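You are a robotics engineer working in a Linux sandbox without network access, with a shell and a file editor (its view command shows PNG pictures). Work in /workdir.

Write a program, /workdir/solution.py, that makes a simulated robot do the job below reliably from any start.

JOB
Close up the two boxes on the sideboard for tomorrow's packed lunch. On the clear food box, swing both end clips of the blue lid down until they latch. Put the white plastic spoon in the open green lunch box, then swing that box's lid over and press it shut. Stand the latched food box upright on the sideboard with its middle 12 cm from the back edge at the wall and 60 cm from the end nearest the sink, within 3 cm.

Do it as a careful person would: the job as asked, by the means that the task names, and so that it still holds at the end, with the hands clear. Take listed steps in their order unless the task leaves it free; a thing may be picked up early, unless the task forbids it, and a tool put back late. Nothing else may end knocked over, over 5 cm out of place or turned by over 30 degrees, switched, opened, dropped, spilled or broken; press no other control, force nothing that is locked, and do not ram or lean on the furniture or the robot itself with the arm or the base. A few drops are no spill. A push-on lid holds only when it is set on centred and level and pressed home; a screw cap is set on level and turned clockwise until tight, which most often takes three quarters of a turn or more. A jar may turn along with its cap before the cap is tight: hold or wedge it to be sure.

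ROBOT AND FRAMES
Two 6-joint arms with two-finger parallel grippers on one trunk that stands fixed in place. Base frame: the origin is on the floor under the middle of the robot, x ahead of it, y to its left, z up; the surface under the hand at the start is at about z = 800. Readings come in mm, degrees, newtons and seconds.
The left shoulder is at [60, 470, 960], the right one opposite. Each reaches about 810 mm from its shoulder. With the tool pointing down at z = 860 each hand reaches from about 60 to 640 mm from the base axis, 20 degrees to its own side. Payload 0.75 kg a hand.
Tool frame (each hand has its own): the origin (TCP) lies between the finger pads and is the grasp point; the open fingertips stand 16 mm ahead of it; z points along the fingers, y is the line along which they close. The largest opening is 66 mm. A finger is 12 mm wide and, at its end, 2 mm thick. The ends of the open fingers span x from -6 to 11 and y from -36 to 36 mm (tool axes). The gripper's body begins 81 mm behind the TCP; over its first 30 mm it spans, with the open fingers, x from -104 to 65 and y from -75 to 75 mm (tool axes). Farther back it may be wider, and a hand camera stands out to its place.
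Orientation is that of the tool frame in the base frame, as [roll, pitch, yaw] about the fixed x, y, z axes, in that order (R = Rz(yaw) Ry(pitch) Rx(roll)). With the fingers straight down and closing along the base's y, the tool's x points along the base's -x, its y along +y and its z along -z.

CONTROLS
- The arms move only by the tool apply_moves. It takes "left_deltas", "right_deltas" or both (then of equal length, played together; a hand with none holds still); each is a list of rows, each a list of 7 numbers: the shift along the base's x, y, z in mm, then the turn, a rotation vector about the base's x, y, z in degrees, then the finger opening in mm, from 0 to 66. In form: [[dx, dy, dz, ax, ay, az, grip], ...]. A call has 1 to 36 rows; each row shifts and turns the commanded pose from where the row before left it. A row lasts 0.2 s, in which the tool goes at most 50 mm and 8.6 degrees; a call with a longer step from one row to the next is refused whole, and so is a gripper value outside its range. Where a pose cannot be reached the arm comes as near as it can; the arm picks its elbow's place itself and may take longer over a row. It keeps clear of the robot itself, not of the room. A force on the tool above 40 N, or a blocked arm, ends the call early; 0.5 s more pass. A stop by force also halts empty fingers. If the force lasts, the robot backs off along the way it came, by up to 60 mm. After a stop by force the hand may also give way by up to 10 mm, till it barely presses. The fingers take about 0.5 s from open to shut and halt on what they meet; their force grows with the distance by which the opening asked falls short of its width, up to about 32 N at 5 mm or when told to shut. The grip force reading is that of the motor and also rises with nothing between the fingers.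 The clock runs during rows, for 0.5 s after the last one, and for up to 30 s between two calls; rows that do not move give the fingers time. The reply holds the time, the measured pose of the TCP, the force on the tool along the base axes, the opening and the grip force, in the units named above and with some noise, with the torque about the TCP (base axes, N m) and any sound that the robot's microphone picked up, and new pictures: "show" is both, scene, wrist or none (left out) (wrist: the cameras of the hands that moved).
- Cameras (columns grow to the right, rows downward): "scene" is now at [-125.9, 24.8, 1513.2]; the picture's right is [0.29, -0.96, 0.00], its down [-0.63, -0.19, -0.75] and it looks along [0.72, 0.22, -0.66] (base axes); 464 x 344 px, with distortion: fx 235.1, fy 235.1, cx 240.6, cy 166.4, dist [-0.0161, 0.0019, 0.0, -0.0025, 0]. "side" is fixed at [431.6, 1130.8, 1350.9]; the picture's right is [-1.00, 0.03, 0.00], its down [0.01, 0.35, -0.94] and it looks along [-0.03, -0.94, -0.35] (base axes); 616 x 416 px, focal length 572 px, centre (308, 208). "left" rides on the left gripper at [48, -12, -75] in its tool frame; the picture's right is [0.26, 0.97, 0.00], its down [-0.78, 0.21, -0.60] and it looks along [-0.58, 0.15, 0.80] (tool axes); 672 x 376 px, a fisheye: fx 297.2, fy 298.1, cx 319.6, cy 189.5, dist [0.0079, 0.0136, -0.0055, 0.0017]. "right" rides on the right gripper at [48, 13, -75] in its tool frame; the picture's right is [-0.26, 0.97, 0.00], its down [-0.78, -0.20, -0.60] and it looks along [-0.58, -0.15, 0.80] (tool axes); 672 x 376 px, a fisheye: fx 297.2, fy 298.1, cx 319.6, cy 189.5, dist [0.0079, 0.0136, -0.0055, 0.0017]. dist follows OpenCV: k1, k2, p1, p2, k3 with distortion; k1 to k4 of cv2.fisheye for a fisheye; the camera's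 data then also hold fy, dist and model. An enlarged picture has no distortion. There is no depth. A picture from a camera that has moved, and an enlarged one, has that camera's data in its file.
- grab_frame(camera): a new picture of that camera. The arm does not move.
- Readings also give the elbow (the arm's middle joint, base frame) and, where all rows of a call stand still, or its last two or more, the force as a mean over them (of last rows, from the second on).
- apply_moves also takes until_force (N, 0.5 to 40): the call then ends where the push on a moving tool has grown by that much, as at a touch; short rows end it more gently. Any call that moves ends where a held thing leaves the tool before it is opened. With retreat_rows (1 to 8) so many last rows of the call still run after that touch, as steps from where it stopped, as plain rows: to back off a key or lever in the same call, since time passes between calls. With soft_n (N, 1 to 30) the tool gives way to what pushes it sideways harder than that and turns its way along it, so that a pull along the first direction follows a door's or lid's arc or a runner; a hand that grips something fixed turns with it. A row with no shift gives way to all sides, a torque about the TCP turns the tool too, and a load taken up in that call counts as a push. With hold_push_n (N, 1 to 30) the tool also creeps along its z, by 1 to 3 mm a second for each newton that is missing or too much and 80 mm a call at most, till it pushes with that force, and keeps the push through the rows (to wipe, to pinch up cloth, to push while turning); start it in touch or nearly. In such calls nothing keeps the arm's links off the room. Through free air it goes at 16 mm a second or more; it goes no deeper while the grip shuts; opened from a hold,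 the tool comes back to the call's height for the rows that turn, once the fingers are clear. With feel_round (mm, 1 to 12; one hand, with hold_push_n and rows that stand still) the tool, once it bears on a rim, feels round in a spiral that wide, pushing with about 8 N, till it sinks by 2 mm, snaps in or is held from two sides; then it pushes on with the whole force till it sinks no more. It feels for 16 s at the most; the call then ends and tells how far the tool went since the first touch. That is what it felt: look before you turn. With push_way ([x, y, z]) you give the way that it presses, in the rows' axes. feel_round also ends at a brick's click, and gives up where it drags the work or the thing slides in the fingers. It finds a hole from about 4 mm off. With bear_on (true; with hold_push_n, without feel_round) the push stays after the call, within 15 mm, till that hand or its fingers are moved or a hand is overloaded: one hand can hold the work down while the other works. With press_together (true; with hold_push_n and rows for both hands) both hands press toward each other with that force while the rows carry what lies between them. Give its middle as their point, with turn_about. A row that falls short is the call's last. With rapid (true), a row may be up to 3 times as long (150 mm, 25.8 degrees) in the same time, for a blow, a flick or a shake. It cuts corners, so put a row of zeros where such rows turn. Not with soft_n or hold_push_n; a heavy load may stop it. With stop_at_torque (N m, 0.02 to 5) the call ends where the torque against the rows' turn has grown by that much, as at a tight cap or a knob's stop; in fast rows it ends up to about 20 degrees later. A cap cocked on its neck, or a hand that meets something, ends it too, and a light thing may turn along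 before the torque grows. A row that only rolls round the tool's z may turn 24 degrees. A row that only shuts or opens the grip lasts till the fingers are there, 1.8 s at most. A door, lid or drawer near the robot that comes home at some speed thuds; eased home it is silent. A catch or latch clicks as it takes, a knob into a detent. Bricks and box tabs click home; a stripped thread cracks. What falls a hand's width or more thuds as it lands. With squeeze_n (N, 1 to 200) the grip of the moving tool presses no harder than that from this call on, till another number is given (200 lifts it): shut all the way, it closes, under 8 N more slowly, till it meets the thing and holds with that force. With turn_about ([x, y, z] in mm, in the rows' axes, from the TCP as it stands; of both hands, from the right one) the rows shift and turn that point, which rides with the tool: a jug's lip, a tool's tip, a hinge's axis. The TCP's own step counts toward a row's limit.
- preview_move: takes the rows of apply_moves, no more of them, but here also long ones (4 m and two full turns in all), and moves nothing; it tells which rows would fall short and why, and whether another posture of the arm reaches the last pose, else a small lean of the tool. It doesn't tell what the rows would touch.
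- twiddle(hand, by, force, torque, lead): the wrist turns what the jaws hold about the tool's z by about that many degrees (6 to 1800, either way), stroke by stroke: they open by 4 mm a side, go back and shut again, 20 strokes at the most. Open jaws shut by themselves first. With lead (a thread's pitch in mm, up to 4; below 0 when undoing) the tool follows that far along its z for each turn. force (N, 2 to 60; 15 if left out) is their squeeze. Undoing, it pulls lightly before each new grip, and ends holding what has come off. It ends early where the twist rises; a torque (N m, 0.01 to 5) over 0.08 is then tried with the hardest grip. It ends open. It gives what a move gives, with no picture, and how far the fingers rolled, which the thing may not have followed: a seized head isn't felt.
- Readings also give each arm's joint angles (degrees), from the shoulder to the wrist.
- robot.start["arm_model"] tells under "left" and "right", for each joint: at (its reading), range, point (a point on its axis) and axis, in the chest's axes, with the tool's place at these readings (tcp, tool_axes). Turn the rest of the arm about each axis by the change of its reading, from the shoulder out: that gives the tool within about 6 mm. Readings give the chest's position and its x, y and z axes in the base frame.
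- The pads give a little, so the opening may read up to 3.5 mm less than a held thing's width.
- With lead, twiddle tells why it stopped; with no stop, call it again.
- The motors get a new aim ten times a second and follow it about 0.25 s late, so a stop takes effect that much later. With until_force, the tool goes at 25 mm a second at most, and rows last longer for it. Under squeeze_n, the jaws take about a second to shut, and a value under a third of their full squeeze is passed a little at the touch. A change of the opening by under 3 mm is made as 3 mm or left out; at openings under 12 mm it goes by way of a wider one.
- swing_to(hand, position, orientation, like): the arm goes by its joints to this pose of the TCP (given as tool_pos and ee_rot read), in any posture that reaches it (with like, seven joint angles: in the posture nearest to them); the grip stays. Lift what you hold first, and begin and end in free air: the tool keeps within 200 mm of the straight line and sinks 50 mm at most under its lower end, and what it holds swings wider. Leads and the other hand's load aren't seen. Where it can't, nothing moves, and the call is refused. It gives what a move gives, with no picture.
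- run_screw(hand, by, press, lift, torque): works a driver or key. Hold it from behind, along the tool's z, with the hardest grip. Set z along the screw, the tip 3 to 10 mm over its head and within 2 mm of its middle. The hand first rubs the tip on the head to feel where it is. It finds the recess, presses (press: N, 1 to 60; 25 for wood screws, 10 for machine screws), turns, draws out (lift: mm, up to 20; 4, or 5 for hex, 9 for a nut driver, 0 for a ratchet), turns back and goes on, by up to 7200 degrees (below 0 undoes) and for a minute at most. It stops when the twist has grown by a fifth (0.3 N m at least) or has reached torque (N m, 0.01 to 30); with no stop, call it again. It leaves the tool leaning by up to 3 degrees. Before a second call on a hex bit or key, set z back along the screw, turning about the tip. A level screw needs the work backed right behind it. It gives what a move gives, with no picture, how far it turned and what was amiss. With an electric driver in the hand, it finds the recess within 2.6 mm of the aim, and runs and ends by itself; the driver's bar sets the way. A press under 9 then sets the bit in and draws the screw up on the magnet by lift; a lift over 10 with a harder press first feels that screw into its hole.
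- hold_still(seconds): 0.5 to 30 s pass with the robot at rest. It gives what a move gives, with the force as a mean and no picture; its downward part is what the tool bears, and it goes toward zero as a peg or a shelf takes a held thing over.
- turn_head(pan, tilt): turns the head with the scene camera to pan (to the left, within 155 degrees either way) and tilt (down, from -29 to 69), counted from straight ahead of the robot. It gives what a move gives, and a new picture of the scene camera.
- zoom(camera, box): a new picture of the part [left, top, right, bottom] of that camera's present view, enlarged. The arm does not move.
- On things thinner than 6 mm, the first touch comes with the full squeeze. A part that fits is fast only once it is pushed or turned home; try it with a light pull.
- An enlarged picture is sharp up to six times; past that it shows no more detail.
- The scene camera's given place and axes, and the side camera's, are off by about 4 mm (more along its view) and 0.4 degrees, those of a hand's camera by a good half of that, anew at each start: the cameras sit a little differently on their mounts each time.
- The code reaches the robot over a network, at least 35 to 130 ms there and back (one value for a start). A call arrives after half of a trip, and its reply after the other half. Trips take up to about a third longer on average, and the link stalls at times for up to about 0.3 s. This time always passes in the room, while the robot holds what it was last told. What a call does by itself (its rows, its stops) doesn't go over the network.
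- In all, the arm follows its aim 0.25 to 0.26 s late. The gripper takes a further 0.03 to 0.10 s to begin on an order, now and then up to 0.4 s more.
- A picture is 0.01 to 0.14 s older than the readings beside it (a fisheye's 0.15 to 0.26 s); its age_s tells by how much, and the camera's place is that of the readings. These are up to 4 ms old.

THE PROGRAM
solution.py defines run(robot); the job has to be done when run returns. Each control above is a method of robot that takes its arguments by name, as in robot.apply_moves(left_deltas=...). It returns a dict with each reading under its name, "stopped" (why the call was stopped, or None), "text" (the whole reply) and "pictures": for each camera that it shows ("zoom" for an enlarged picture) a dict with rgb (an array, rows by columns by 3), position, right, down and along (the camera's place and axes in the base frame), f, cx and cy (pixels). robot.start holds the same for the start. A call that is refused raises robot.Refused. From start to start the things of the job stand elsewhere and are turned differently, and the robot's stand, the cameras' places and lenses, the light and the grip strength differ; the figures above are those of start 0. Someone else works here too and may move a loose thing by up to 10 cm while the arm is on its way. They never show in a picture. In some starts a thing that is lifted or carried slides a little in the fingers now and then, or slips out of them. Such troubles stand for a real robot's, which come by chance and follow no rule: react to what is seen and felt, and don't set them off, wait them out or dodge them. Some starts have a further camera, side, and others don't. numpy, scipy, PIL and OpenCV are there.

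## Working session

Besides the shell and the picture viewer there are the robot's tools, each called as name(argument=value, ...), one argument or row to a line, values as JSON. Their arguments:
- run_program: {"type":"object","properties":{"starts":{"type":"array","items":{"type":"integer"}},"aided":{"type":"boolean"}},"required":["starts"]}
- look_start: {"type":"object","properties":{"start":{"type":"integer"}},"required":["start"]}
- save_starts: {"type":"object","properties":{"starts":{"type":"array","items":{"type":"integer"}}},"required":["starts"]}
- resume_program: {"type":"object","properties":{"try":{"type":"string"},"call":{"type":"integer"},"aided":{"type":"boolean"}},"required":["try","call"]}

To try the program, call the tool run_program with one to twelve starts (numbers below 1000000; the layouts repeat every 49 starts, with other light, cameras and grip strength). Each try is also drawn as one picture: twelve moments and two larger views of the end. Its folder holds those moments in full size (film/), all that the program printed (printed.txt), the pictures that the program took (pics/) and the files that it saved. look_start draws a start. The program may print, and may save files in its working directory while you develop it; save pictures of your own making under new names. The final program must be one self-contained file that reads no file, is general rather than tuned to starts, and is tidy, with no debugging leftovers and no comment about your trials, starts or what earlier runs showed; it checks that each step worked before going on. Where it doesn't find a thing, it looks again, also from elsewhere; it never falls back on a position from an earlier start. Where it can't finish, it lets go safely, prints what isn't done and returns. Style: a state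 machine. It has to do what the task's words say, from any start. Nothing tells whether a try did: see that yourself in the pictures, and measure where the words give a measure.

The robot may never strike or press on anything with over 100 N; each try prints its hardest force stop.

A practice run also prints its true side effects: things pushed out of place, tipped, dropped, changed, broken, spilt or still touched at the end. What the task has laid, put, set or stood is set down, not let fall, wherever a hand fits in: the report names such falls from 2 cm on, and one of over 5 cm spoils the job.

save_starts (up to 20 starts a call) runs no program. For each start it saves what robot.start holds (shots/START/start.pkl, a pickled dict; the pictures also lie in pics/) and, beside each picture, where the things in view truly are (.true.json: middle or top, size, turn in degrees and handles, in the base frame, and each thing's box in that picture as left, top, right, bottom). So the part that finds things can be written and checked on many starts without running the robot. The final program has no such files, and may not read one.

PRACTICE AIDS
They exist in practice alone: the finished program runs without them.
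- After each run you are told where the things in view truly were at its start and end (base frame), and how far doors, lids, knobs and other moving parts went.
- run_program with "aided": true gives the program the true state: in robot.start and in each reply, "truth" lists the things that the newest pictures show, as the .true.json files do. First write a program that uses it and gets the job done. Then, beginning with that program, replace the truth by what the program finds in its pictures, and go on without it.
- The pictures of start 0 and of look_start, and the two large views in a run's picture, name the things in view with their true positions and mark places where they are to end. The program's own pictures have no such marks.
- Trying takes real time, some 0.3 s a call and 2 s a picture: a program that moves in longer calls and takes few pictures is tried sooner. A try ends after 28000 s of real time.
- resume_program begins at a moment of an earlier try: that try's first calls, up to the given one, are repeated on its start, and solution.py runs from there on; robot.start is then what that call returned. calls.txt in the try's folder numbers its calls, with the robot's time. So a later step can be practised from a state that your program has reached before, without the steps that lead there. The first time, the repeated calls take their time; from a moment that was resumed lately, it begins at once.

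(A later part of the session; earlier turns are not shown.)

run_program(
  starts=[208,213,214,215,216,217,218,220,226,228,229,232],
  aided=true,
)

```text
start 208: the program ran to its end; ended at 210 s after 107 calls; force stops 0; side effects: none; picture: runs/029_start208/film.png
truly, at the start (base frame, mm): left food box clip middle [500.0, -217.0, 863.0], turned to 100.0 degrees (shut 0.0, open 100.0); right food box clip middle [500.0, -22.0, 863.0], turned to 100.0 degrees (shut 0.0, open 100.0); plastic spoon middle [440.0, 284.0, 806.0], turned -173.0 degrees; lunch box middle [601.0, 90.0, 821.0], turned 1.0 degrees; lunch box lid middle [599.0, 202.0, 910.0], turned to 105.0 degrees (shut 0.0, open 105.0); food box middle [500.0, -120.0, 830.0], turned 90.0 degrees; sideboard top top [538.0, -200.0, 800.0], turned -90.0 degrees; lid middle [500.0, -120.0, 859.0], turned 90.0 degrees
truly, at the end (base frame, mm): left food box clip middle [632.0, -178.0, 852.0], turned to 0.0 degrees (shut 0.0, open 100.0); right food box clip middle [625.0, -8.0, 852.0], turned to 0.0 degrees (shut 0.0, open 100.0); plastic spoon middle [606.0, 86.0, 810.0], turned -9.0 degrees; lunch box middle [601.0, 89.0, 821.0], turned 1.0 degrees; lunch box lid middle [601.0, 86.0, 867.0], turned to -0.0 degrees (shut 0.0, open 105.0); food box middle [629.0, -93.0, 830.0], turned 92.0 degrees; sideboard top top [538.0, -200.0, 800.0], turned -90.0 degrees; lid middle [648.0, -500.0, 907.0], turned -95.0 degrees; napkin middle [500.0, -721.0, 801.0], its own corners [[347.0, -581.0, 801.0], [359.0, -862.0, 802.0], [643.0, -855.0, 801.0], [631.0, -574.0, 801.0]], 100% lying open; tea tin middle [648.0, -500.0, 856.0], turned -95.0 degrees; kettle switch middle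 [351.0, 903.0, 948.0], turned to 0.0 degrees (shut 0.0, open 14.0); fragrant rice box middle [648.0, -360.0, 885.0], turned -90.0 degrees
truly, parts that move: left food box clip turns from 0 (shut) to 100 (open) degrees: 100 at the start, -0 to 100 on the way, 0 at the end; right food box clip turns from 0 (shut) to 100 (open) degrees: 100 at the start, -0 to 100 on the way, 0 at the end; lunch box lid turns from 0 (shut) to 105 (open) degrees: 105 at the start, -0 to 105 on the way, -0 at the end; kettle switch turns from 0 (shut) to 14 (open) degrees: 0 at the start, 0 to 0 on the way, 0 at the end; top sideboard drawer slides from 0 (shut) to 308 (open) mm: 0 at the start, 0 to 0 on the way, 0 at the end; dial turns from 0 (shut) to 355 (open) degrees: 0 at the start, 0 to 0 on the way, 0 at the end; left sideboard door turns from 0 (shut) to 108 (open) degrees: 0 at the start, 0 to 0 on the way, 0 at the end

start 213: the program ran to its end; ended at 181 s after 91 calls; force stops 0; side effects: none; picture: runs/029_start213/film.png
truly, at the start (base frame, mm): left food box clip middle [500.0, -217.0, 863.0], turned to 100.0 degrees (shut 0.0, open 100.0); right food box clip middle [500.0, -22.0, 863.0], turned to 100.0 degrees (shut 0.0, open 100.0); plastic spoon middle [395.0, 125.0, 806.0], turned -96.0 degrees; lunch box middle [612.0, 204.0, 821.0], turned 37.0 degrees; lunch box lid middle [544.0, 293.0, 910.0], turned to 105.0 degrees (shut 0.0, open 105.0); food box middle [500.0, -120.0, 830.0], turned 90.0 degrees; lid middle [500.0, -120.0, 859.0], turned 90.0 degrees
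truly, at the end (base frame, mm): left food box clip middle [627.0, -184.0, 852.0], turned to 0.0 degrees (shut 0.0, open 100.0); right food box clip middle [617.0, -14.0, 852.0], turned to 0.0 degrees (shut 0.0, open 100.0); plastic spoon middle [632.0, 186.0, 810.0], turned 39.0 degrees; lunch box middle [612.0, 204.0, 822.0], turned 37.0 degrees; lunch box lid middle [614.0, 202.0, 867.0], turned to -0.0 degrees (shut 0.0, open 105.0); food box middle [622.0, -99.0, 830.0], turned 93.0 degrees; sideboard top top [538.0, -200.0, 800.0], turned -90.0 degrees; lid middle [648.0, -500.0, 907.0], turned -95.0 degrees; napkin middle [500.0, -721.0, 801.0], its own corners [[347.0, -581.0, 801.0], [359.0, -862.0, 802.0], [643.0, -855.0, 801.0], [631.0, -574.0, 801.0]], 100% lying open; tea tin middle [648.0, -500.0, 856.0], turned -95.0 degrees; fragrant rice box middle [648.0, -360.0, 885.0], turned -90.0 degrees; kettle switch middle [351.0, 903.0, 948.0], turned to 0.0 degrees (shut 0.0, open 14.0); cereal bowl middle [650.0, 421.0, 834.0], turned 90.0 degrees
truly, parts that move: left food box clip turns from 0 (shut) to 100 (open) degrees: 100 at the start, -0 to 100 on the way, 0 at the end; right food box clip turns from 0 (shut) to 100 (open) degrees: 100 at the start, -0 to 100 on the way, 0 at the end; lunch box lid turns from 0 (shut) to 105 (open) degrees: 105 at the start, -0 to 105 on the way, -0 at the end; kettle switch turns from 0 (shut) to 14 (open) degrees: 0 at the start, 0 to 0 on the way, 0 at the end; top sideboard drawer slides from 0 (shut) to 308 (open) mm: 0 at the start, 0 to 0 on the way, 0 at the end; dial turns from 0 (shut) to 355 (open) degrees: 0 at the start, 0 to 0 on the way, 0 at the end; left sideboard door turns from 0 (shut) to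 108 (open) degrees: 0 at the start, 0 to 0 on the way, 0 at the end

start 214: the program ran to its end; ended at 220 s after 104 calls; force stops 0; side effects: none; picture: runs/029_start214/film.png
truly, at the start (base frame, mm): left food box clip middle [500.0, -167.0, 863.0], turned to 100.0 degrees (shut 0.0, open 100.0); right food box clip middle [500.0, 27.0, 863.0], turned to 100.0 degrees (shut 0.0, open 100.0); plastic spoon middle [465.0, 309.0, 806.0], turned -111.0 degrees; lunch box middle [534.0, 127.0, 821.0], turned 5.0 degrees; lunch box lid middle [525.0, 238.0, 910.0], turned to 105.0 degrees (shut 0.0, open 105.0); food box middle [500.0, -70.0, 830.0], turned 90.0 degrees; lid middle [500.0, -70.0, 859.0], turned 90.0 degrees
truly, at the end (base frame, mm): left food box clip middle [626.0, -133.0, 852.0], turned to 0.0 degrees (shut 0.0, open 100.0); right food box clip middle [615.0, 37.0, 852.0], turned to 0.0 degrees (shut 0.0, open 100.0); plastic spoon middle [530.0, 137.0, 810.0], turned 14.0 degrees; lunch box middle [533.0, 129.0, 822.0], turned 4.0 degrees; lunch box lid middle [534.0, 126.0, 867.0], turned to -0.0 degrees (shut 0.0, open 105.0); food box middle [620.0, -48.0, 830.0], turned 94.0 degrees; sideboard top top [538.0, -150.0, 800.0], turned -90.0 degrees; napkin middle [499.0, -671.0, 801.0], its own corners [[347.0, -531.0, 801.0], [359.0, -812.0, 802.0], [642.0, -806.0, 801.0], [631.0, -524.0, 801.0]], 100% lying open; lid middle [648.0, -450.0, 907.0], turned -95.0 degrees; tea tin middle [648.0, -450.0, 856.0], turned -95.0 degrees; cereal bowl middle [650.0, 470.0, 834.0], turned 90.0 degrees
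truly, parts that move: left food box clip turns from 0 (shut) to 100 (open) degrees: 100 at the start, -0 to 100 on the way, 0 at the end; right food box clip turns from 0 (shut) to 100 (open) degrees: 100 at the start, -0 to 100 on the way, 0 at the end; lunch box lid turns from 0 (shut) to 105 (open) degrees: 105 at the start, -0 to 105 on the way, -0 at the end; top sideboard drawer slides from 0 (shut) to 308 (open) mm: 0 at the start, 0 to 0 on the way, 0 at the end; dial turns from 0 (shut) to 355 (open) degrees: 0 at the start, 0 to 0 on the way, 0 at the end; left sideboard door turns from 0 (shut) to 108 (open) degrees: 0 at the start, 0 to 0 on the way, 0 at the end

start 215: the program ran to its end; ended at 204 s after 101 calls; force stops 0; side effects: none; picture: runs/029_start215/film.png
truly, at the start (base frame, mm): left food box clip middle [450.0, -267.0, 863.0], turned to 100.0 degrees (shut 0.0, open 100.0); right food box clip middle [450.0, -73.0, 863.0], turned to 100.0 degrees (shut 0.0, open 100.0); plastic spoon middle [335.0, 283.0, 806.0], turned -57.0 degrees; lunch box middle [490.0, 110.0, 821.0], turned 90.0 degrees; lunch box lid middle [378.0, 110.0, 910.0], turned to 105.0 degrees (shut 0.0, open 105.0); food box middle [450.0, -170.0, 830.0], turned 90.0 degrees; sideboard top top [488.0, -250.0, 800.0], turned -90.0 degrees; napkin middle [449.0, -771.0, 801.0], its own corners [[297.0, -631.0, 801.0], [309.0, -912.0, 802.0], [592.0, -906.0, 801.0], [581.0, -624.0, 801.0]], 100% lying open; lid middle [450.0, -170.0, 859.0], turned 90.0 degrees; lid middle [598.0, -550.0, 907.0], turned -95.0 degrees; dial middle [640.0, -670.0, 848.0], turned to 0.0 degrees (shut 0.0, open 355.0); tea tin middle [598.0, -550.0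, 856.0], turned -95.0 degrees; kitchen timer middle [640.0, -670.0, 817.0], turned 90.0 degrees
truly, at the end (base frame, mm): left food box clip middle [584.0, -224.0, 852.0], turned to 0.0 degrees (shut 0.0, open 100.0); right food box clip middle [577.0, -54.0, 852.0], turned to 0.0 degrees (shut 0.0, open 100.0); plastic spoon middle [490.0, 110.0, 810.0], turned -69.0 degrees; lunch box middle [491.0, 110.0, 822.0], turned 90.0 degrees; lunch box lid middle [493.0, 110.0, 867.0], turned to -0.0 degrees (shut 0.0, open 105.0); food box middle [580.0, -139.0, 830.0], turned 92.0 degrees; sideboard top top [488.0, -250.0, 800.0], turned -90.0 degrees; lid middle [598.0, -550.0, 907.0], turned -95.0 degrees; kettle switch middle [301.0, 853.0, 948.0], turned to 0.0 degrees (shut 0.0, open 14.0); fragrant rice box middle [598.0, -410.0, 885.0], turned -90.0 degrees; tea tin middle [598.0, -550.0, 856.0], turned -95.0 degrees; kettle middle [398.0, 877.0, 1024.0], turned -90.0 degrees; cereal bowl middle [600.0, 370.0, 834.0], turned 90.0 degrees; napkin middle [449.0, -771.0, 801.0], its own corners [[297.0, -631.0, 801.0], [309.0, -912.0, 802.0], [592.0, -906.0, 801.0], [581.0, -624.0, 801.0]], 100% lying open; kettle lid middle [399.0, 905.0, 1125.0], turned to -0.0 degrees (shut 0.0, open 82.0)
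truly, parts that move: left food box clip turns from 0 (shut) to 100 (open) degrees: 100 at the start, -0 to 100 on the way, 0 at the end; right food box clip turns from 0 (shut) to 100 (open) degrees: 100 at the start, -0 to 100 on the way, 0 at the end; lunch box lid turns from 0 (shut) to 105 (open) degrees: 105 at the start, -0 to 105 on the way, -0 at the end; dial turns from 0 (shut) to 355 (open) degrees: 0 at the start, 0 to 0 on the way, 0 at the end; kettle switch turns from 0 (shut) to 14 (open) degrees: 0 at the start, 0 to 0 on the way, 0 at the end; kettle lid turns from 0 (shut) to 82 (open) degrees: -0 at the start, -0 to -0 on the way, -0 at the end; top sideboard drawer slides from 0 (shut) to 308 (open) mm: 0 at the start, 0 to 0 on the way, 0 at the end; left sideboard door turns from 0 (shut) to 108 (open) degrees: 0 at the start, 0 to 0 on the way, 0 at the end

start 216: the program ran to its end; ended at 232 s after 109 calls; force stops 0; side effects: none; picture: runs/029_start216/film.png
truly, at the start (base frame, mm): left food box clip middle [450.0, -267.0, 863.0], turned to 100.0 degrees (shut 0.0, open 100.0); right food box clip middle [450.0, -73.0, 863.0], turned to 100.0 degrees (shut 0.0, open 100.0); plastic spoon middle [319.0, 145.0, 806.0], turned 94.0 degrees; lunch box middle [564.0, 39.0, 821.0], turned 3.0 degrees; lunch box lid middle [557.0, 151.0, 910.0], turned to 105.0 degrees (shut 0.0, open 105.0); food box middle [450.0, -170.0, 830.0], turned 90.0 degrees; sideboard top top [488.0, -250.0, 800.0], turned -90.0 degrees; lid middle [450.0, -170.0, 859.0], turned 90.0 degrees; left wall cupboard door middle [377.0, -51.0, 1548.0], turned to 0.0 degrees (shut 0.0, open 108.0)
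truly, at the end (base frame, mm): left food box clip middle [555.0, -225.0, 852.0], turned to 0.0 degrees (shut 0.0, open 100.0); right food box clip middle [599.0, -61.0, 852.0], turned to 0.0 degrees (shut 0.0, open 100.0); plastic spoon middle [574.0, 42.0, 810.0], turned -9.0 degrees; lunch box middle [572.0, 54.0, 822.0], turned 1.0 degrees; lunch box lid middle [572.0, 51.0, 867.0], turned to -0.0 degrees (shut 0.0, open 105.0); food box middle [577.0, -143.0, 830.0], turned 75.0 degrees; sideboard top top [488.0, -250.0, 800.0], turned -90.0 degrees; lid middle [598.0, -550.0, 907.0], turned -95.0 degrees; fragrant rice box middle [598.0, -410.0, 885.0], turned -90.0 degrees; kettle switch middle [301.0, 853.0, 948.0], turned to 0.0 degrees (shut 0.0, open 14.0); tea tin middle [598.0, -550.0, 856.0], turned -95.0 degrees; cereal bowl middle [600.0, 370.0, 834.0], turned 90.0 degrees; napkin middle [449.0, -771.0, 801.0], its own corners [[297.0, -631.0, 801.0], [309.0, -912.0, 802.0], [592.0, -906.0, 801.0], [581.0, -624.0, 801.0]], 100% lying open; kettle middle [398.0, 877.0, 1024.0], turned -90.0 degrees
truly, parts that move: left food box clip turns from 0 (shut) to 100 (open) degrees: 100 at the start, -0 to 100 on the way, 0 at the end; right food box clip turns from 0 (shut) to 100 (open) degrees: 100 at the start, -0 to 100 on the way, 0 at the end; lunch box lid turns from 0 (shut) to 105 (open) degrees: 105 at the start, -0 to 105 on the way, -0 at the end; left wall cupboard door turns from 0 (shut) to 108 (open) degrees: 0 at the start, 0 to 0 on the way, 0 at the end; kettle switch turns from 0 (shut) to 14 (open) degrees: 0 at the start, 0 to 0 on the way, 0 at the end; kettle lid turns from 0 (shut) to 82 (open) degrees: -0 at the start, -0 to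 -0 on the way, -0 at the end; top sideboard drawer slides from 0 (shut) to 308 (open) mm: 0 at the start, 0 to 0 on the way, 0 at the end; dial turns from 0 (shut) to 355 (open) degrees: 0 at the start, 0 to 0 on the way, 0 at the end

start 217: the program ran to its end; ended at 221 s after 102 calls; force stops 0; side effects: none; picture: runs/029_start217/film.png
truly, at the start (base frame, mm): left food box clip middle [450.0, -167.0, 863.0], turned to 100.0 degrees (shut 0.0, open 100.0); right food box clip middle [450.0, 27.0, 863.0], turned to 100.0 degrees (shut 0.0, open 100.0); plastic spoon middle [320.0, 237.0, 806.0], turned 70.0 degrees; lunch box middle [550.0, 199.0, 821.0], turned 117.0 degrees; lunch box lid middle [451.0, 148.0, 910.0], turned to 105.0 degrees (shut 0.0, open 105.0); food box middle [450.0, -70.0, 830.0], turned 90.0 degrees; sideboard top top [488.0, -150.0, 800.0], turned -90.0 degrees; lid middle [450.0, -70.0, 859.0], turned 90.0 degrees; fragrant rice box middle [598.0, -310.0, 885.0], turned -90.0 degrees
truly, at the end (base frame, mm): left food box clip middle [558.0, -133.0, 852.0], turned to 0.0 degrees (shut 0.0, open 100.0); right food box clip middle [583.0, 35.0, 852.0], turned to 0.0 degrees (shut 0.0, open 100.0); plastic spoon middle [547.0, 196.0, 810.0], turned -54.0 degrees; lunch box middle [553.0, 198.0, 822.0], turned 117.0 degrees; lunch box lid middle [555.0, 199.0, 867.0], turned to -0.0 degrees (shut 0.0, open 105.0); food box middle [570.0, -49.0, 830.0], turned 81.0 degrees; sideboard top top [488.0, -150.0, 800.0], turned -90.0 degrees; lid middle [598.0, -450.0, 907.0], turned -95.0 degrees; napkin middle [449.0, -671.0, 801.0], its own corners [[297.0, -531.0, 801.0], [309.0, -812.0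, 802.0], [592.0, -806.0, 801.0], [581.0, -524.0, 801.0]], 100% lying open; tea tin middle [598.0, -450.0, 856.0], turned -95.0 degrees; cereal bowl middle [600.0, 470.0, 834.0], turned 90.0 degrees; fragrant rice box middle [598.0, -310.0, 885.0], turned -90.0 degrees; dial middle [640.0, -570.0, 848.0], turned to 0.0 degrees (shut 0.0, open 355.0)
truly, parts that move: left food box clip turns from 0 (shut) to 100 (open) degrees: 100 at the start, -0 to 100 on the way, 0 at the end; right food box clip turns from 0 (shut) to 100 (open) degrees: 100 at the start, -0 to 100 on the way, 0 at the end; lunch box lid turns from 0 (shut) to 105 (open) degrees: 105 at the start, -0 to 105 on the way, -0 at the end; dial turns from 0 (shut) to 355 (open) degrees: 0 at the start, 0 to 0 on the way, 0 at the end; top sideboard drawer slides from 0 (shut) to 308 (open) mm: 0 at the start, 0 to 0 on the way, 0 at the end; left sideboard door turns from 0 (shut) to 108 (open) degrees: 0 at the start, 0 to 0 on the way, 0 at the end

start 218: the program ran to its end; ended at 205 s after 95 calls; force stops 0; side effects: none; picture: runs/029_start218/film.png
truly, at the start (base frame, mm): left food box clip middle [450.0, -217.0, 863.0], turned to 100.0 degrees (shut 0.0, open 100.0); right food box clip middle [450.0, -22.0, 863.0], turned to 100.0 degrees (shut 0.0, open 100.0); plastic spoon middle [351.0, 136.0, 806.0], turned -120.0 degrees; lunch box middle [548.0, 138.0, 821.0], turned 27.0 degrees; lunch box lid middle [497.0, 238.0, 910.0], turned to 105.0 degrees (shut 0.0, open 105.0); food box middle [450.0, -120.0, 830.0], turned 90.0 degrees; sideboard top top [488.0, -200.0, 800.0], turned -90.0 degrees; lid middle [450.0, -120.0, 859.0], turned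 90.0 degrees
truly, at the end (base frame, mm): left food box clip middle [546.0, -169.0, 852.0], turned to 0.0 degrees (shut 0.0, open 100.0); right food box clip middle [606.0, -10.0, 852.0], turned to 0.0 degrees (shut 0.0, open 100.0); plastic spoon middle [548.0, 143.0, 810.0], turned -173.0 degrees; lunch box middle [546.0, 144.0, 822.0], turned 27.0 degrees; lunch box lid middle [548.0, 142.0, 867.0], turned to -0.0 degrees (shut 0.0, open 105.0); food box middle [576.0, -89.0, 830.0], turned 70.0 degrees; sideboard top top [488.0, -200.0, 800.0], turned -90.0 degrees; lid middle [598.0, -500.0, 907.0], turned -95.0 degrees; napkin middle [450.0, -721.0, 801.0], its own corners [[297.0, -581.0, 801.0], [309.0, -862.0, 802.0], [593.0, -855.0, 801.0], [581.0, -574.0, 801.0]], 100% lying open; tea tin middle [598.0, -500.0, 856.0], turned -95.0 degrees; fragrant rice box middle [598.0, -360.0, 885.0], turned -90.0 degrees; cereal bowl middle [600.0, 420.0, 834.0], turned 90.0 degrees; kettle switch middle [301.0, 903.0, 948.0], turned to 0.0 degrees (shut 0.0, open 14.0)
truly, parts that move: left food box clip turns from 0 (shut) to 100 (open) degrees: 100 at the start, -0 to 100 on the way, 0 at the end; right food box clip turns from 0 (shut) to 100 (open) degrees: 100 at the start, -0 to 100 on the way, 0 at the end; lunch box lid turns from 0 (shut) to 105 (open) degrees: 105 at the start, -0 to 105 on the way, -0 at the end; kettle switch turns from 0 (shut) to 14 (open) degrees: 0 at the start, 0 to 0 on the way, 0 at the end; dial turns from 0 (shut) to 355 (open) degrees: 0 at the start, 0 to 0 on the way, 0 at the end; top sideboard drawer slides from 0 (shut) to 308 (open) mm: 0 at the start, 0 to 0 on the way, 0 at the end; left sideboard door turns from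 0 (shut) to 108 (open) degrees: 0 at the start, 0 to 0 on the way, 0 at the end

start 220: the program ran to its end; ended at 193 s after 99 calls; force stops 0; side effects: none; picture: runs/029_start220/film.png
truly, at the start (base frame, mm): left food box clip middle [450.0, -267.0, 863.0], turned to 100.0 degrees (shut 0.0, open 100.0); right food box clip middle [450.0, -73.0, 863.0], turned to 100.0 degrees (shut 0.0, open 100.0); plastic spoon middle [364.0, 281.0, 806.0], turned -78.0 degrees; lunch box middle [557.0, 78.0, 821.0], turned -13.0 degrees; lunch box lid middle [581.0, 187.0, 910.0], turned to 105.0 degrees (shut 0.0, open 105.0); food box middle [450.0, -170.0, 830.0], turned 90.0 degrees; sideboard top top [488.0, -250.0, 800.0], turned -90.0 degrees; napkin middle [449.0, -771.0, 801.0], its own corners [[297.0, -631.0, 801.0], [309.0, -912.0, 802.0], [592.0, -906.0, 801.0], [581.0, -624.0, 801.0]], 100% lying open; lid middle [450.0, -170.0, 859.0], turned 90.0 degrees; lid middle [598.0, -550.0, 907.0], turned -95.0 degrees; dial middle [640.0, -670.0, 848.0], turned to 0.0 degrees (shut 0.0, open 355.0); tea tin middle [598.0, -550.0, 856.0], turned -95.0 degrees; kitchen timer middle [640.0, -670.0, 817.0], turned 90.0 degrees
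truly, at the end (base frame, mm): left food box clip middle [567.0, -234.0, 852.0], turned to 0.0 degrees (shut 0.0, open 100.0); right food box clip middle [588.0, -65.0, 852.0], turned to 0.0 degrees (shut 0.0, open 100.0); plastic spoon middle [534.0, 83.0, 810.0], turned 134.0 degrees; lunch box middle [547.0, 89.0, 821.0], turned -15.0 degrees; lunch box lid middle [546.0, 86.0, 867.0], turned to -0.0 degrees (shut 0.0, open 105.0); food box middle [577.0, -149.0, 830.0], turned 83.0 degrees; sideboard top top [488.0, -250.0, 800.0], turned -90.0 degrees; lid middle [598.0, -550.0, 907.0], turned -95.0 degrees; kettle switch middle [301.0, 853.0, 948.0], turned to 0.0 degrees (shut 0.0, open 14.0); fragrant rice box middle [598.0, -410.0, 885.0], turned -90.0 degrees; tea tin middle [598.0, -550.0, 856.0], turned -95.0 degrees; kettle middle [398.0, 877.0, 1024.0], turned -90.0 degrees; cereal bowl middle [600.0, 370.0, 834.0], turned 90.0 degrees; napkin middle [449.0, -771.0, 801.0], its own corners [[297.0, -631.0, 801.0], [309.0, -912.0, 802.0], [592.0, -906.0, 801.0], [581.0, -624.0, 801.0]], 100% lying open; kettle lid middle [399.0, 905.0, 1125.0], turned to -0.0 degrees (shut 0.0, open 82.0)
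truly, parts that move: left food box clip turns from 0 (shut) to 100 (open) degrees: 100 at the start, -0 to 100 on the way, 0 at the end; right food box clip turns from 0 (shut) to 100 (open) degrees: 100 at the start, -0 to 100 on the way, 0 at the end; lunch box lid turns from 0 (shut) to 105 (open) degrees: 105 at the start, -0 to 105 on the way, -0 at the end; dial turns from 0 (shut) to 355 (open) degrees: 0 at the start, 0 to 0 on the way, 0 at the end; kettle switch turns from 0 (shut) to 14 (open) degrees: 0 at the start, 0 to 0 on the way, 0 at the end; kettle lid turns from 0 (shut) to 82 (open) degrees: -0 at the start, -0 to -0 on the way, -0 at the end; top sideboard drawer slides from 0 (shut) to 308 (open) mm: 0 at the start, 0 to 0 on the way, 0 at the end; left sideboard door turns from 0 (shut) to 108 (open) degrees: 0 at the start, 0 to 0 on the way, 0 at the end

start 226: the program ran to its end; ended at 182 s after 93 calls; force stops 0; side effects: none; picture: runs/029_start226/film.png
truly, at the start (base frame, mm): left food box clip middle [500.0, -267.0, 863.0], turned to 100.0 degrees (shut 0.0, open 100.0); right food box clip middle [500.0, -72.0, 863.0], turned to 100.0 degrees (shut 0.0, open 100.0); plastic spoon middle [376.0, 243.0, 806.0], turned -77.0 degrees; lunch box middle [573.0, 103.0, 821.0], turned -150.0 degrees; lunch box lid middle [629.0, 6.0, 910.0], turned to 105.0 degrees (shut 0.0, open 105.0); food box middle [500.0, -170.0, 830.0], turned 90.0 degrees; sideboard top top [538.0, -250.0, 800.0], turned -90.0 degrees; napkin middle [500.0, -771.0, 801.0], its own corners [[347.0, -631.0, 801.0], [359.0, -912.0, 802.0], [643.0, -905.0, 801.0], [631.0, -624.0, 801.0]], 100% lying open; lid middle [500.0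, -170.0, 859.0], turned 90.0 degrees; lid middle [648.0, -550.0, 907.0], turned -95.0 degrees
truly, at the end (base frame, mm): left food box clip middle [600.0, -230.0, 852.0], turned to 0.0 degrees (shut 0.0, open 100.0); right food box clip middle [652.0, -69.0, 852.0], turned to 0.0 degrees (shut 0.0, open 100.0); plastic spoon middle [584.0, 92.0, 810.0], turned -159.0 degrees; lunch box middle [580.0, 105.0, 822.0], turned -148.0 degrees; lunch box lid middle [579.0, 108.0, 867.0], turned to -0.0 degrees (shut 0.0, open 105.0); food box middle [626.0, -150.0, 830.0], turned 72.0 degrees; sideboard top top [538.0, -250.0, 800.0], turned -90.0 degrees; kettle switch middle [351.0, 853.0, 948.0], turned to 0.0 degrees (shut 0.0, open 14.0); lid middle [648.0, -550.0, 907.0], turned -95.0 degrees; fragrant rice box middle [648.0, -410.0, 885.0], turned -90.0 degrees; tea tin middle [648.0, -550.0, 856.0], turned -95.0 degrees; kettle middle [448.0, 877.0, 1024.0], turned -90.0 degrees
truly, parts that move: left food box clip turns from 0 (shut) to 100 (open) degrees: 100 at the start, -0 to 100 on the way, 0 at the end; right food box clip turns from 0 (shut) to 100 (open) degrees: 100 at the start, 0 to 100 on the way, 0 at the end; lunch box lid turns from 0 (shut) to 105 (open) degrees: 105 at the start, -0 to 105 on the way, -0 at the end; kettle switch turns from 0 (shut) to 14 (open) degrees: 0 at the start, 0 to 0 on the way, 0 at the end; top sideboard drawer slides from 0 (shut) to 308 (open) mm: 0 at the start, 0 to 0 on the way, 0 at the end; dial turns from 0 (shut) to 355 (open) degrees: 0 at the start, 0 to 0 on the way, 0 at the end; middle sideboard drawer slides from 0 (shut) to 308 (open) mm: 0 at the start, 0 to 0 on the way, 0 at the end; left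 sideboard door turns from 0 (shut) to 108 (open) degrees: 0 at the start, 0 to 0 on the way, 0 at the end

start 228: the program ran to its end; ended at 219 s after 103 calls; force stops 0; side effects: none; picture: runs/029_start228/film.png
truly, at the start (base frame, mm): left food box clip middle [500.0, -217.0, 863.0], turned to 100.0 degrees (shut 0.0, open 100.0); right food box clip middle [500.0, -23.0, 863.0], turned to 100.0 degrees (shut 0.0, open 100.0); plastic spoon middle [407.0, 224.0, 806.0], turned -81.0 degrees; lunch box middle [562.0, 138.0, 821.0], turned 96.0 degrees; lunch box lid middle [451.0, 126.0, 910.0], turned to 105.0 degrees (shut 0.0, open 105.0); food box middle [500.0, -120.0, 830.0], turned 90.0 degrees; sideboard top top [538.0, -200.0, 800.0], turned -90.0 degrees; lid middle [500.0, -120.0, 859.0], turned 90.0 degrees; fragrant rice box middle [648.0, -360.0, 885.0], turned -90.0 degrees
truly, at the end (base frame, mm): left food box clip middle [626.0, -173.0, 852.0], turned to 0.0 degrees (shut 0.0, open 100.0); right food box clip middle [644.0, -4.0, 852.0], turned to 0.0 degrees (shut 0.0, open 100.0); plastic spoon middle [568.0, 145.0, 810.0], turned -84.0 degrees; lunch box middle [560.0, 139.0, 821.0], turned 96.0 degrees; lunch box lid middle [563.0, 139.0, 867.0], turned to -0.0 degrees (shut 0.0, open 105.0); food box middle [635.0, -88.0, 830.0], turned 84.0 degrees; sideboard top top [538.0, -200.0, 800.0], turned -90.0 degrees; lid middle [648.0, -500.0, 907.0], turned -95.0 degrees; napkin middle [499.0, -721.0, 801.0], its own corners [[347.0, -581.0, 801.0], [359.0, -862.0, 802.0], [642.0, -856.0, 801.0], [631.0, -574.0, 801.0]], 100% lying open; tea tin middle [648.0, -500.0, 856.0], turned -95.0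 degrees; kettle switch middle [351.0, 903.0, 948.0], turned to 0.0 degrees (shut 0.0, open 14.0); fragrant rice box middle [648.0, -360.0, 885.0], turned -90.0 degrees
truly, parts that move: left food box clip turns from 0 (shut) to 100 (open) degrees: 100 at the start, -0 to 100 on the way, 0 at the end; right food box clip turns from 0 (shut) to 100 (open) degrees: 100 at the start, -0 to 100 on the way, 0 at the end; lunch box lid turns from 0 (shut) to 105 (open) degrees: 105 at the start, -0 to 105 on the way, -0 at the end; kettle switch turns from 0 (shut) to 14 (open) degrees: 0 at the start, 0 to 0 on the way, 0 at the end; top sideboard drawer slides from 0 (shut) to 308 (open) mm: 0 at the start, 0 to 0 on the way, 0 at the end; dial turns from 0 (shut) to 355 (open) degrees: 0 at the start, 0 to 0 on the way, 0 at the end; left sideboard door turns from 0 (shut) to 108 (open) degrees: 0 at the start, 0 to 0 on the way, 0 at the end

start 229: the program ran to its end; ended at 230 s after 105 calls; force stops 0; side effects: none; picture: runs/029_start229/film.png
truly, at the start (base frame, mm): left food box clip middle [450.0, -167.0, 863.0], turned to 100.0 degrees (shut 0.0, open 100.0); right food box clip middle [450.0, 27.0, 863.0], turned to 100.0 degrees (shut 0.0, open 100.0); plastic spoon middle [321.0, 157.0, 806.0], turned 105.0 degrees; lunch box middle [548.0, 240.0, 821.0], turned 92.0 degrees; lunch box lid middle [436.0, 236.0, 910.0], turned to 105.0 degrees (shut 0.0, open 105.0); food box middle [450.0, -70.0, 830.0], turned 90.0 degrees; lid middle [450.0, -70.0, 859.0], turned 90.0 degrees; fragrant rice box middle [598.0, -310.0, 885.0], turned -90.0 degrees
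truly, at the end (base frame, mm): left food box clip middle [558.0, -126.0, 852.0], turned to 0.0 degrees (shut 0.0, open 100.0); right food box clip middle [592.0, 41.0, 852.0], turned to 0.0 degrees (shut 0.0, open 100.0); plastic spoon middle [550.0, 238.0, 810.0], turned -68.0 degrees; lunch box middle [549.0, 239.0, 822.0], turned 92.0 degrees; lunch box lid middle [551.0, 239.0, 867.0], turned to -0.0 degrees (shut 0.0, open 105.0); food box middle [575.0, -43.0, 830.0], turned 78.0 degrees; sideboard top top [488.0, -150.0, 800.0], turned -90.0 degrees; lid middle [598.0, -450.0, 907.0], turned -95.0 degrees; napkin middle [449.0, -671.0, 801.0], its own corners [[297.0, -531.0, 801.0], [309.0, -812.0, 802.0], [592.0, -806.0, 801.0], [581.0, -524.0, 801.0]], 100% lying open; tea tin middle [598.0, -450.0, 856.0], turned -95.0 degrees; cereal bowl middle [600.0, 470.0, 834.0], turned 90.0 degrees; fragrant rice box middle [598.0, -310.0, 885.0], turned -90.0 degrees; dial middle [640.0, -570.0, 848.0], turned to 0.0 degrees (shut 0.0, open 355.0)
truly, parts that move: left food box clip turns from 0 (shut) to 100 (open) degrees: 100 at the start, -0 to 100 on the way, 0 at the end; right food box clip turns from 0 (shut) to 100 (open) degrees: 100 at the start, 0 to 100 on the way, 0 at the end; lunch box lid turns from 0 (shut) to 105 (open) degrees: 105 at the start, -0 to 105 on the way, -0 at the end; dial turns from 0 (shut) to 355 (open) degrees: 0 at the start, 0 to 0 on the way, 0 at the end; top sideboard drawer slides from 0 (shut) to 308 (open) mm: 0 at the start, 0 to 0 on the way, 0 at the end; left sideboard door turns from 0 (shut) to 108 (open) degrees: 0 at the start, 0 to 0 on the way, 0 at the end

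start 232: the program ran to its end; ended at 242 s after 114 calls; force stops 0; side effects: none; picture: runs/029_start232/film.png
truly, at the start (base frame, mm): left food box clip middle [450.0, -267.0, 863.0], turned to 100.0 degrees (shut 0.0, open 100.0); right food box clip middle [450.0, -73.0, 863.0], turned to 100.0 degrees (shut 0.0, open 100.0); plastic spoon middle [400.0, 54.0, 806.0], turned -118.0 degrees; lunch box middle [578.0, 148.0, 821.0], turned 178.0 degrees; lunch box lid middle [575.0, 36.0, 910.0], turned to 105.0 degrees (shut 0.0, open 105.0); food box middle [450.0, -170.0, 830.0], turned 90.0 degrees; lid middle [450.0, -170.0, 859.0], turned 90.0 degrees; fragrant rice box middle [598.0, -410.0, 885.0], turned -90.0 degrees
truly, at the end (base frame, mm): left food box clip middle [553.0, -234.0, 852.0], turned to 0.0 degrees (shut 0.0, open 100.0); right food box clip middle [587.0, -68.0, 852.0], turned to 0.0 degrees (shut 0.0, open 100.0); plastic spoon middle [585.0, 133.0, 810.0], turned 171.0 degrees; lunch box middle [583.0, 146.0, 822.0], turned 178.0 degrees; lunch box lid middle [583.0, 149.0, 867.0], turned to -0.0 degrees (shut 0.0, open 105.0); food box middle [570.0, -151.0, 830.0], turned 78.0 degrees; sideboard top top [488.0, -250.0, 800.0], turned -90.0 degrees; lid middle [598.0, -550.0, 907.0], turned -95.0 degrees; kettle switch middle [301.0, 853.0, 948.0], turned to 0.0 degrees (shut 0.0, open 14.0); fragrant rice box middle [598.0, -410.0, 885.0], turned -90.0 degrees; tea tin middle [598.0, -550.0, 856.0], turned -95.0 degrees; cereal bowl middle [600.0, 370.0, 834.0], turned 90.0 degrees; napkin middle [449.0, -771.0, 801.0], its own corners [[297.0, -631.0, 801.0], [309.0, -912.0, 802.0], [592.0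, -906.0, 801.0], [581.0, -624.0, 801.0]], 100% lying open; kettle middle [398.0, 877.0, 1024.0], turned -90.0 degrees
truly, parts that move: left food box clip turns from 0 (shut) to 100 (open) degrees: 100 at the start, -0 to 100 on the way, 0 at the end; right food box clip turns from 0 (shut) to 100 (open) degrees: 100 at the start, -0 to 100 on the way, 0 at the end; lunch box lid turns from 0 (shut) to 105 (open) degrees: 105 at the start, -0 to 105 on the way, -0 at the end; kettle switch turns from 0 (shut) to 14 (open) degrees: 0 at the start, 0 to 0 on the way, 0 at the end; top sideboard drawer slides from 0 (shut) to 308 (open) mm: 0 at the start, 0 to 0 on the way, 0 at the end; dial turns from 0 (shut) to 355 (open) degrees: 0 at the start, 0 to 0 on the way, 0 at the end; left sideboard door turns from 0 (shut) to 108 (open) degrees: 0 at the start, 0 to 0 on the way, 0 at the end
```

```bash
cd /workdir && python3 brief.py 029 | grep -v "^   " | sed 's/\[make room [a-z]* box \[0. 0. 0.\]\] //g'
```

```text
029_start208 S LATCH <#21 click> <#26 click> LATCH TAKE LAY SWING SWING PRESS <#75p12 click> PRESS return_lunch_box [off home [13. -9.6 0. ] 2] return_lunch_box [off home [0. 1.1 0. ] 0] STAND [off [146.2 24.6 0. ]] STAND [off [ 1.1 -5.1 0. ]] [The job is done.]
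029_start213 S LATCH <#24 click> <#25 click> LATCH TAKE LAY SWING SWING PRESS <#73p12 click> PRESS return_lunch_box [off home [-2.1 -0.2 0. ] 0] STAND [off [135.2 7.1 0. ]] STAND [off [ 4.7 -8.6 0. ]] [The job is done.]
029_start214 S LATCH [make room food box [ 0. -40. 0.]] LATCH <#33 click> <#34 click> LATCH TAKE LAY SWING SWING PRESS <#85p12 click> PRESS return_lunch_box [off home [ 0.2 -2.4 0. ] 0] STAND [off [134.3 47.5 0. ]] STAND [off [ 7.9 -5.7 0. ]] [The job is done.]
029_start215 S LATCH [make room food box [20. 40. 0.]] LATCH <#34 click> <#35 click> LATCH TAKE LAY SWING SWING PRESS <#83p12 click> PRESS return_lunch_box [off home [-0.1 0.8 0. ] -1] STAND [off [119.2 -14.5 0. ]] STAND [off [-0.8 -7.1 0. ]] [The job is done.]
029_start216 S LATCH <#21 click> <#25 click> LATCH TAKE LAY SWING SWING PRESS <#77p12 click> PRESS return_lunch_box [off home [ 11.5 -11.7 0. ] 2] return_lunch_box [off home [ 0.2 -1.7 0. ] -2] STAND [off [134.9 -7.9 0. ]] STAND [off [ 1.4 -7.4 0. ]] [The job is done.]
029_start217 S LATCH [make room food box [-60. -80. 0.]] LATCH <#33 click> <#35 click> LATCH TAKE LAY SWING SWING PRESS <#82p12 click> PRESS return_lunch_box [off home [-2.5 1.2 0. ] 0] STAND [off [186.7 72.7 0. ]] STAND [off [ 6.6 -5.9 0. ]] [The job is done.]
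029_start218 S LATCH <#22 click> <#27 click> LATCH TAKE LAY SWING SWING PRESS <#77p12 click> PRESS return_lunch_box [off home [ 1.8 -3. 0. ] 0] STAND [off [147.2 -15. 0. ]] STAND [off [ 2.9 -9.4 0. ]] [The job is done.]
029_start220 S LATCH <#24 click> <#25 click> LATCH TAKE LAY SWING SWING PRESS <#81p20 click> PRESS return_lunch_box [off home [ 9.4 -11.1 0. ] 2] STAND [off [128.4 6.3 0. ]] STAND [off [-0.3 -6.1 0. ]] [The job is done.]
029_start226 S LATCH <#23 click> <#26 click> LATCH TAKE LAY SWING SWING PRESS <#75p12 click> PRESS return_lunch_box [off home [-3.3 1.5 0. ] 0] STAND [off [132. -2.9 0. ]] STAND [off [ 2.5 -1.4 0. ]] [The job is done.]
029_start228 S LATCH [make room food box [-80. -80. 0.]] LATCH <#35 click> <#37 click> LATCH TAKE LAY SWING SWING PRESS <#85p12 click> PRESS return_lunch_box [off home [ 2.3 -1. 0. ] -1] STAND [off [215.5 91. 0. ]] STAND [off [-5. -6. 0.]] [The job is done.]
029_start229 S LATCH [make room food box [ 0. -40. 0.]] LATCH <#35 click> <#37 click> LATCH TAKE LAY SWING SWING PRESS <#87p12 click> PRESS return_lunch_box [off home [ 0.1 -0.4 0. ] 0] STAND [off [135.7 28.9 0. ]] STAND [off [ 2.1 -10.6 0. ]] [The job is done.]
029_start232 S LATCH [make room food box [-20. -40. 0.]] LATCH <#34 click> <#37 click> LATCH TAKE LAY SWING SWING PRESS <#96p12 click> PRESS return_lunch_box [off home [-2.8 2.1 0. ] 0] STAND [off [146.3 34.6 0. ]] STAND [off [ 6.7 -3. 0. ]] [The job is done.]
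```

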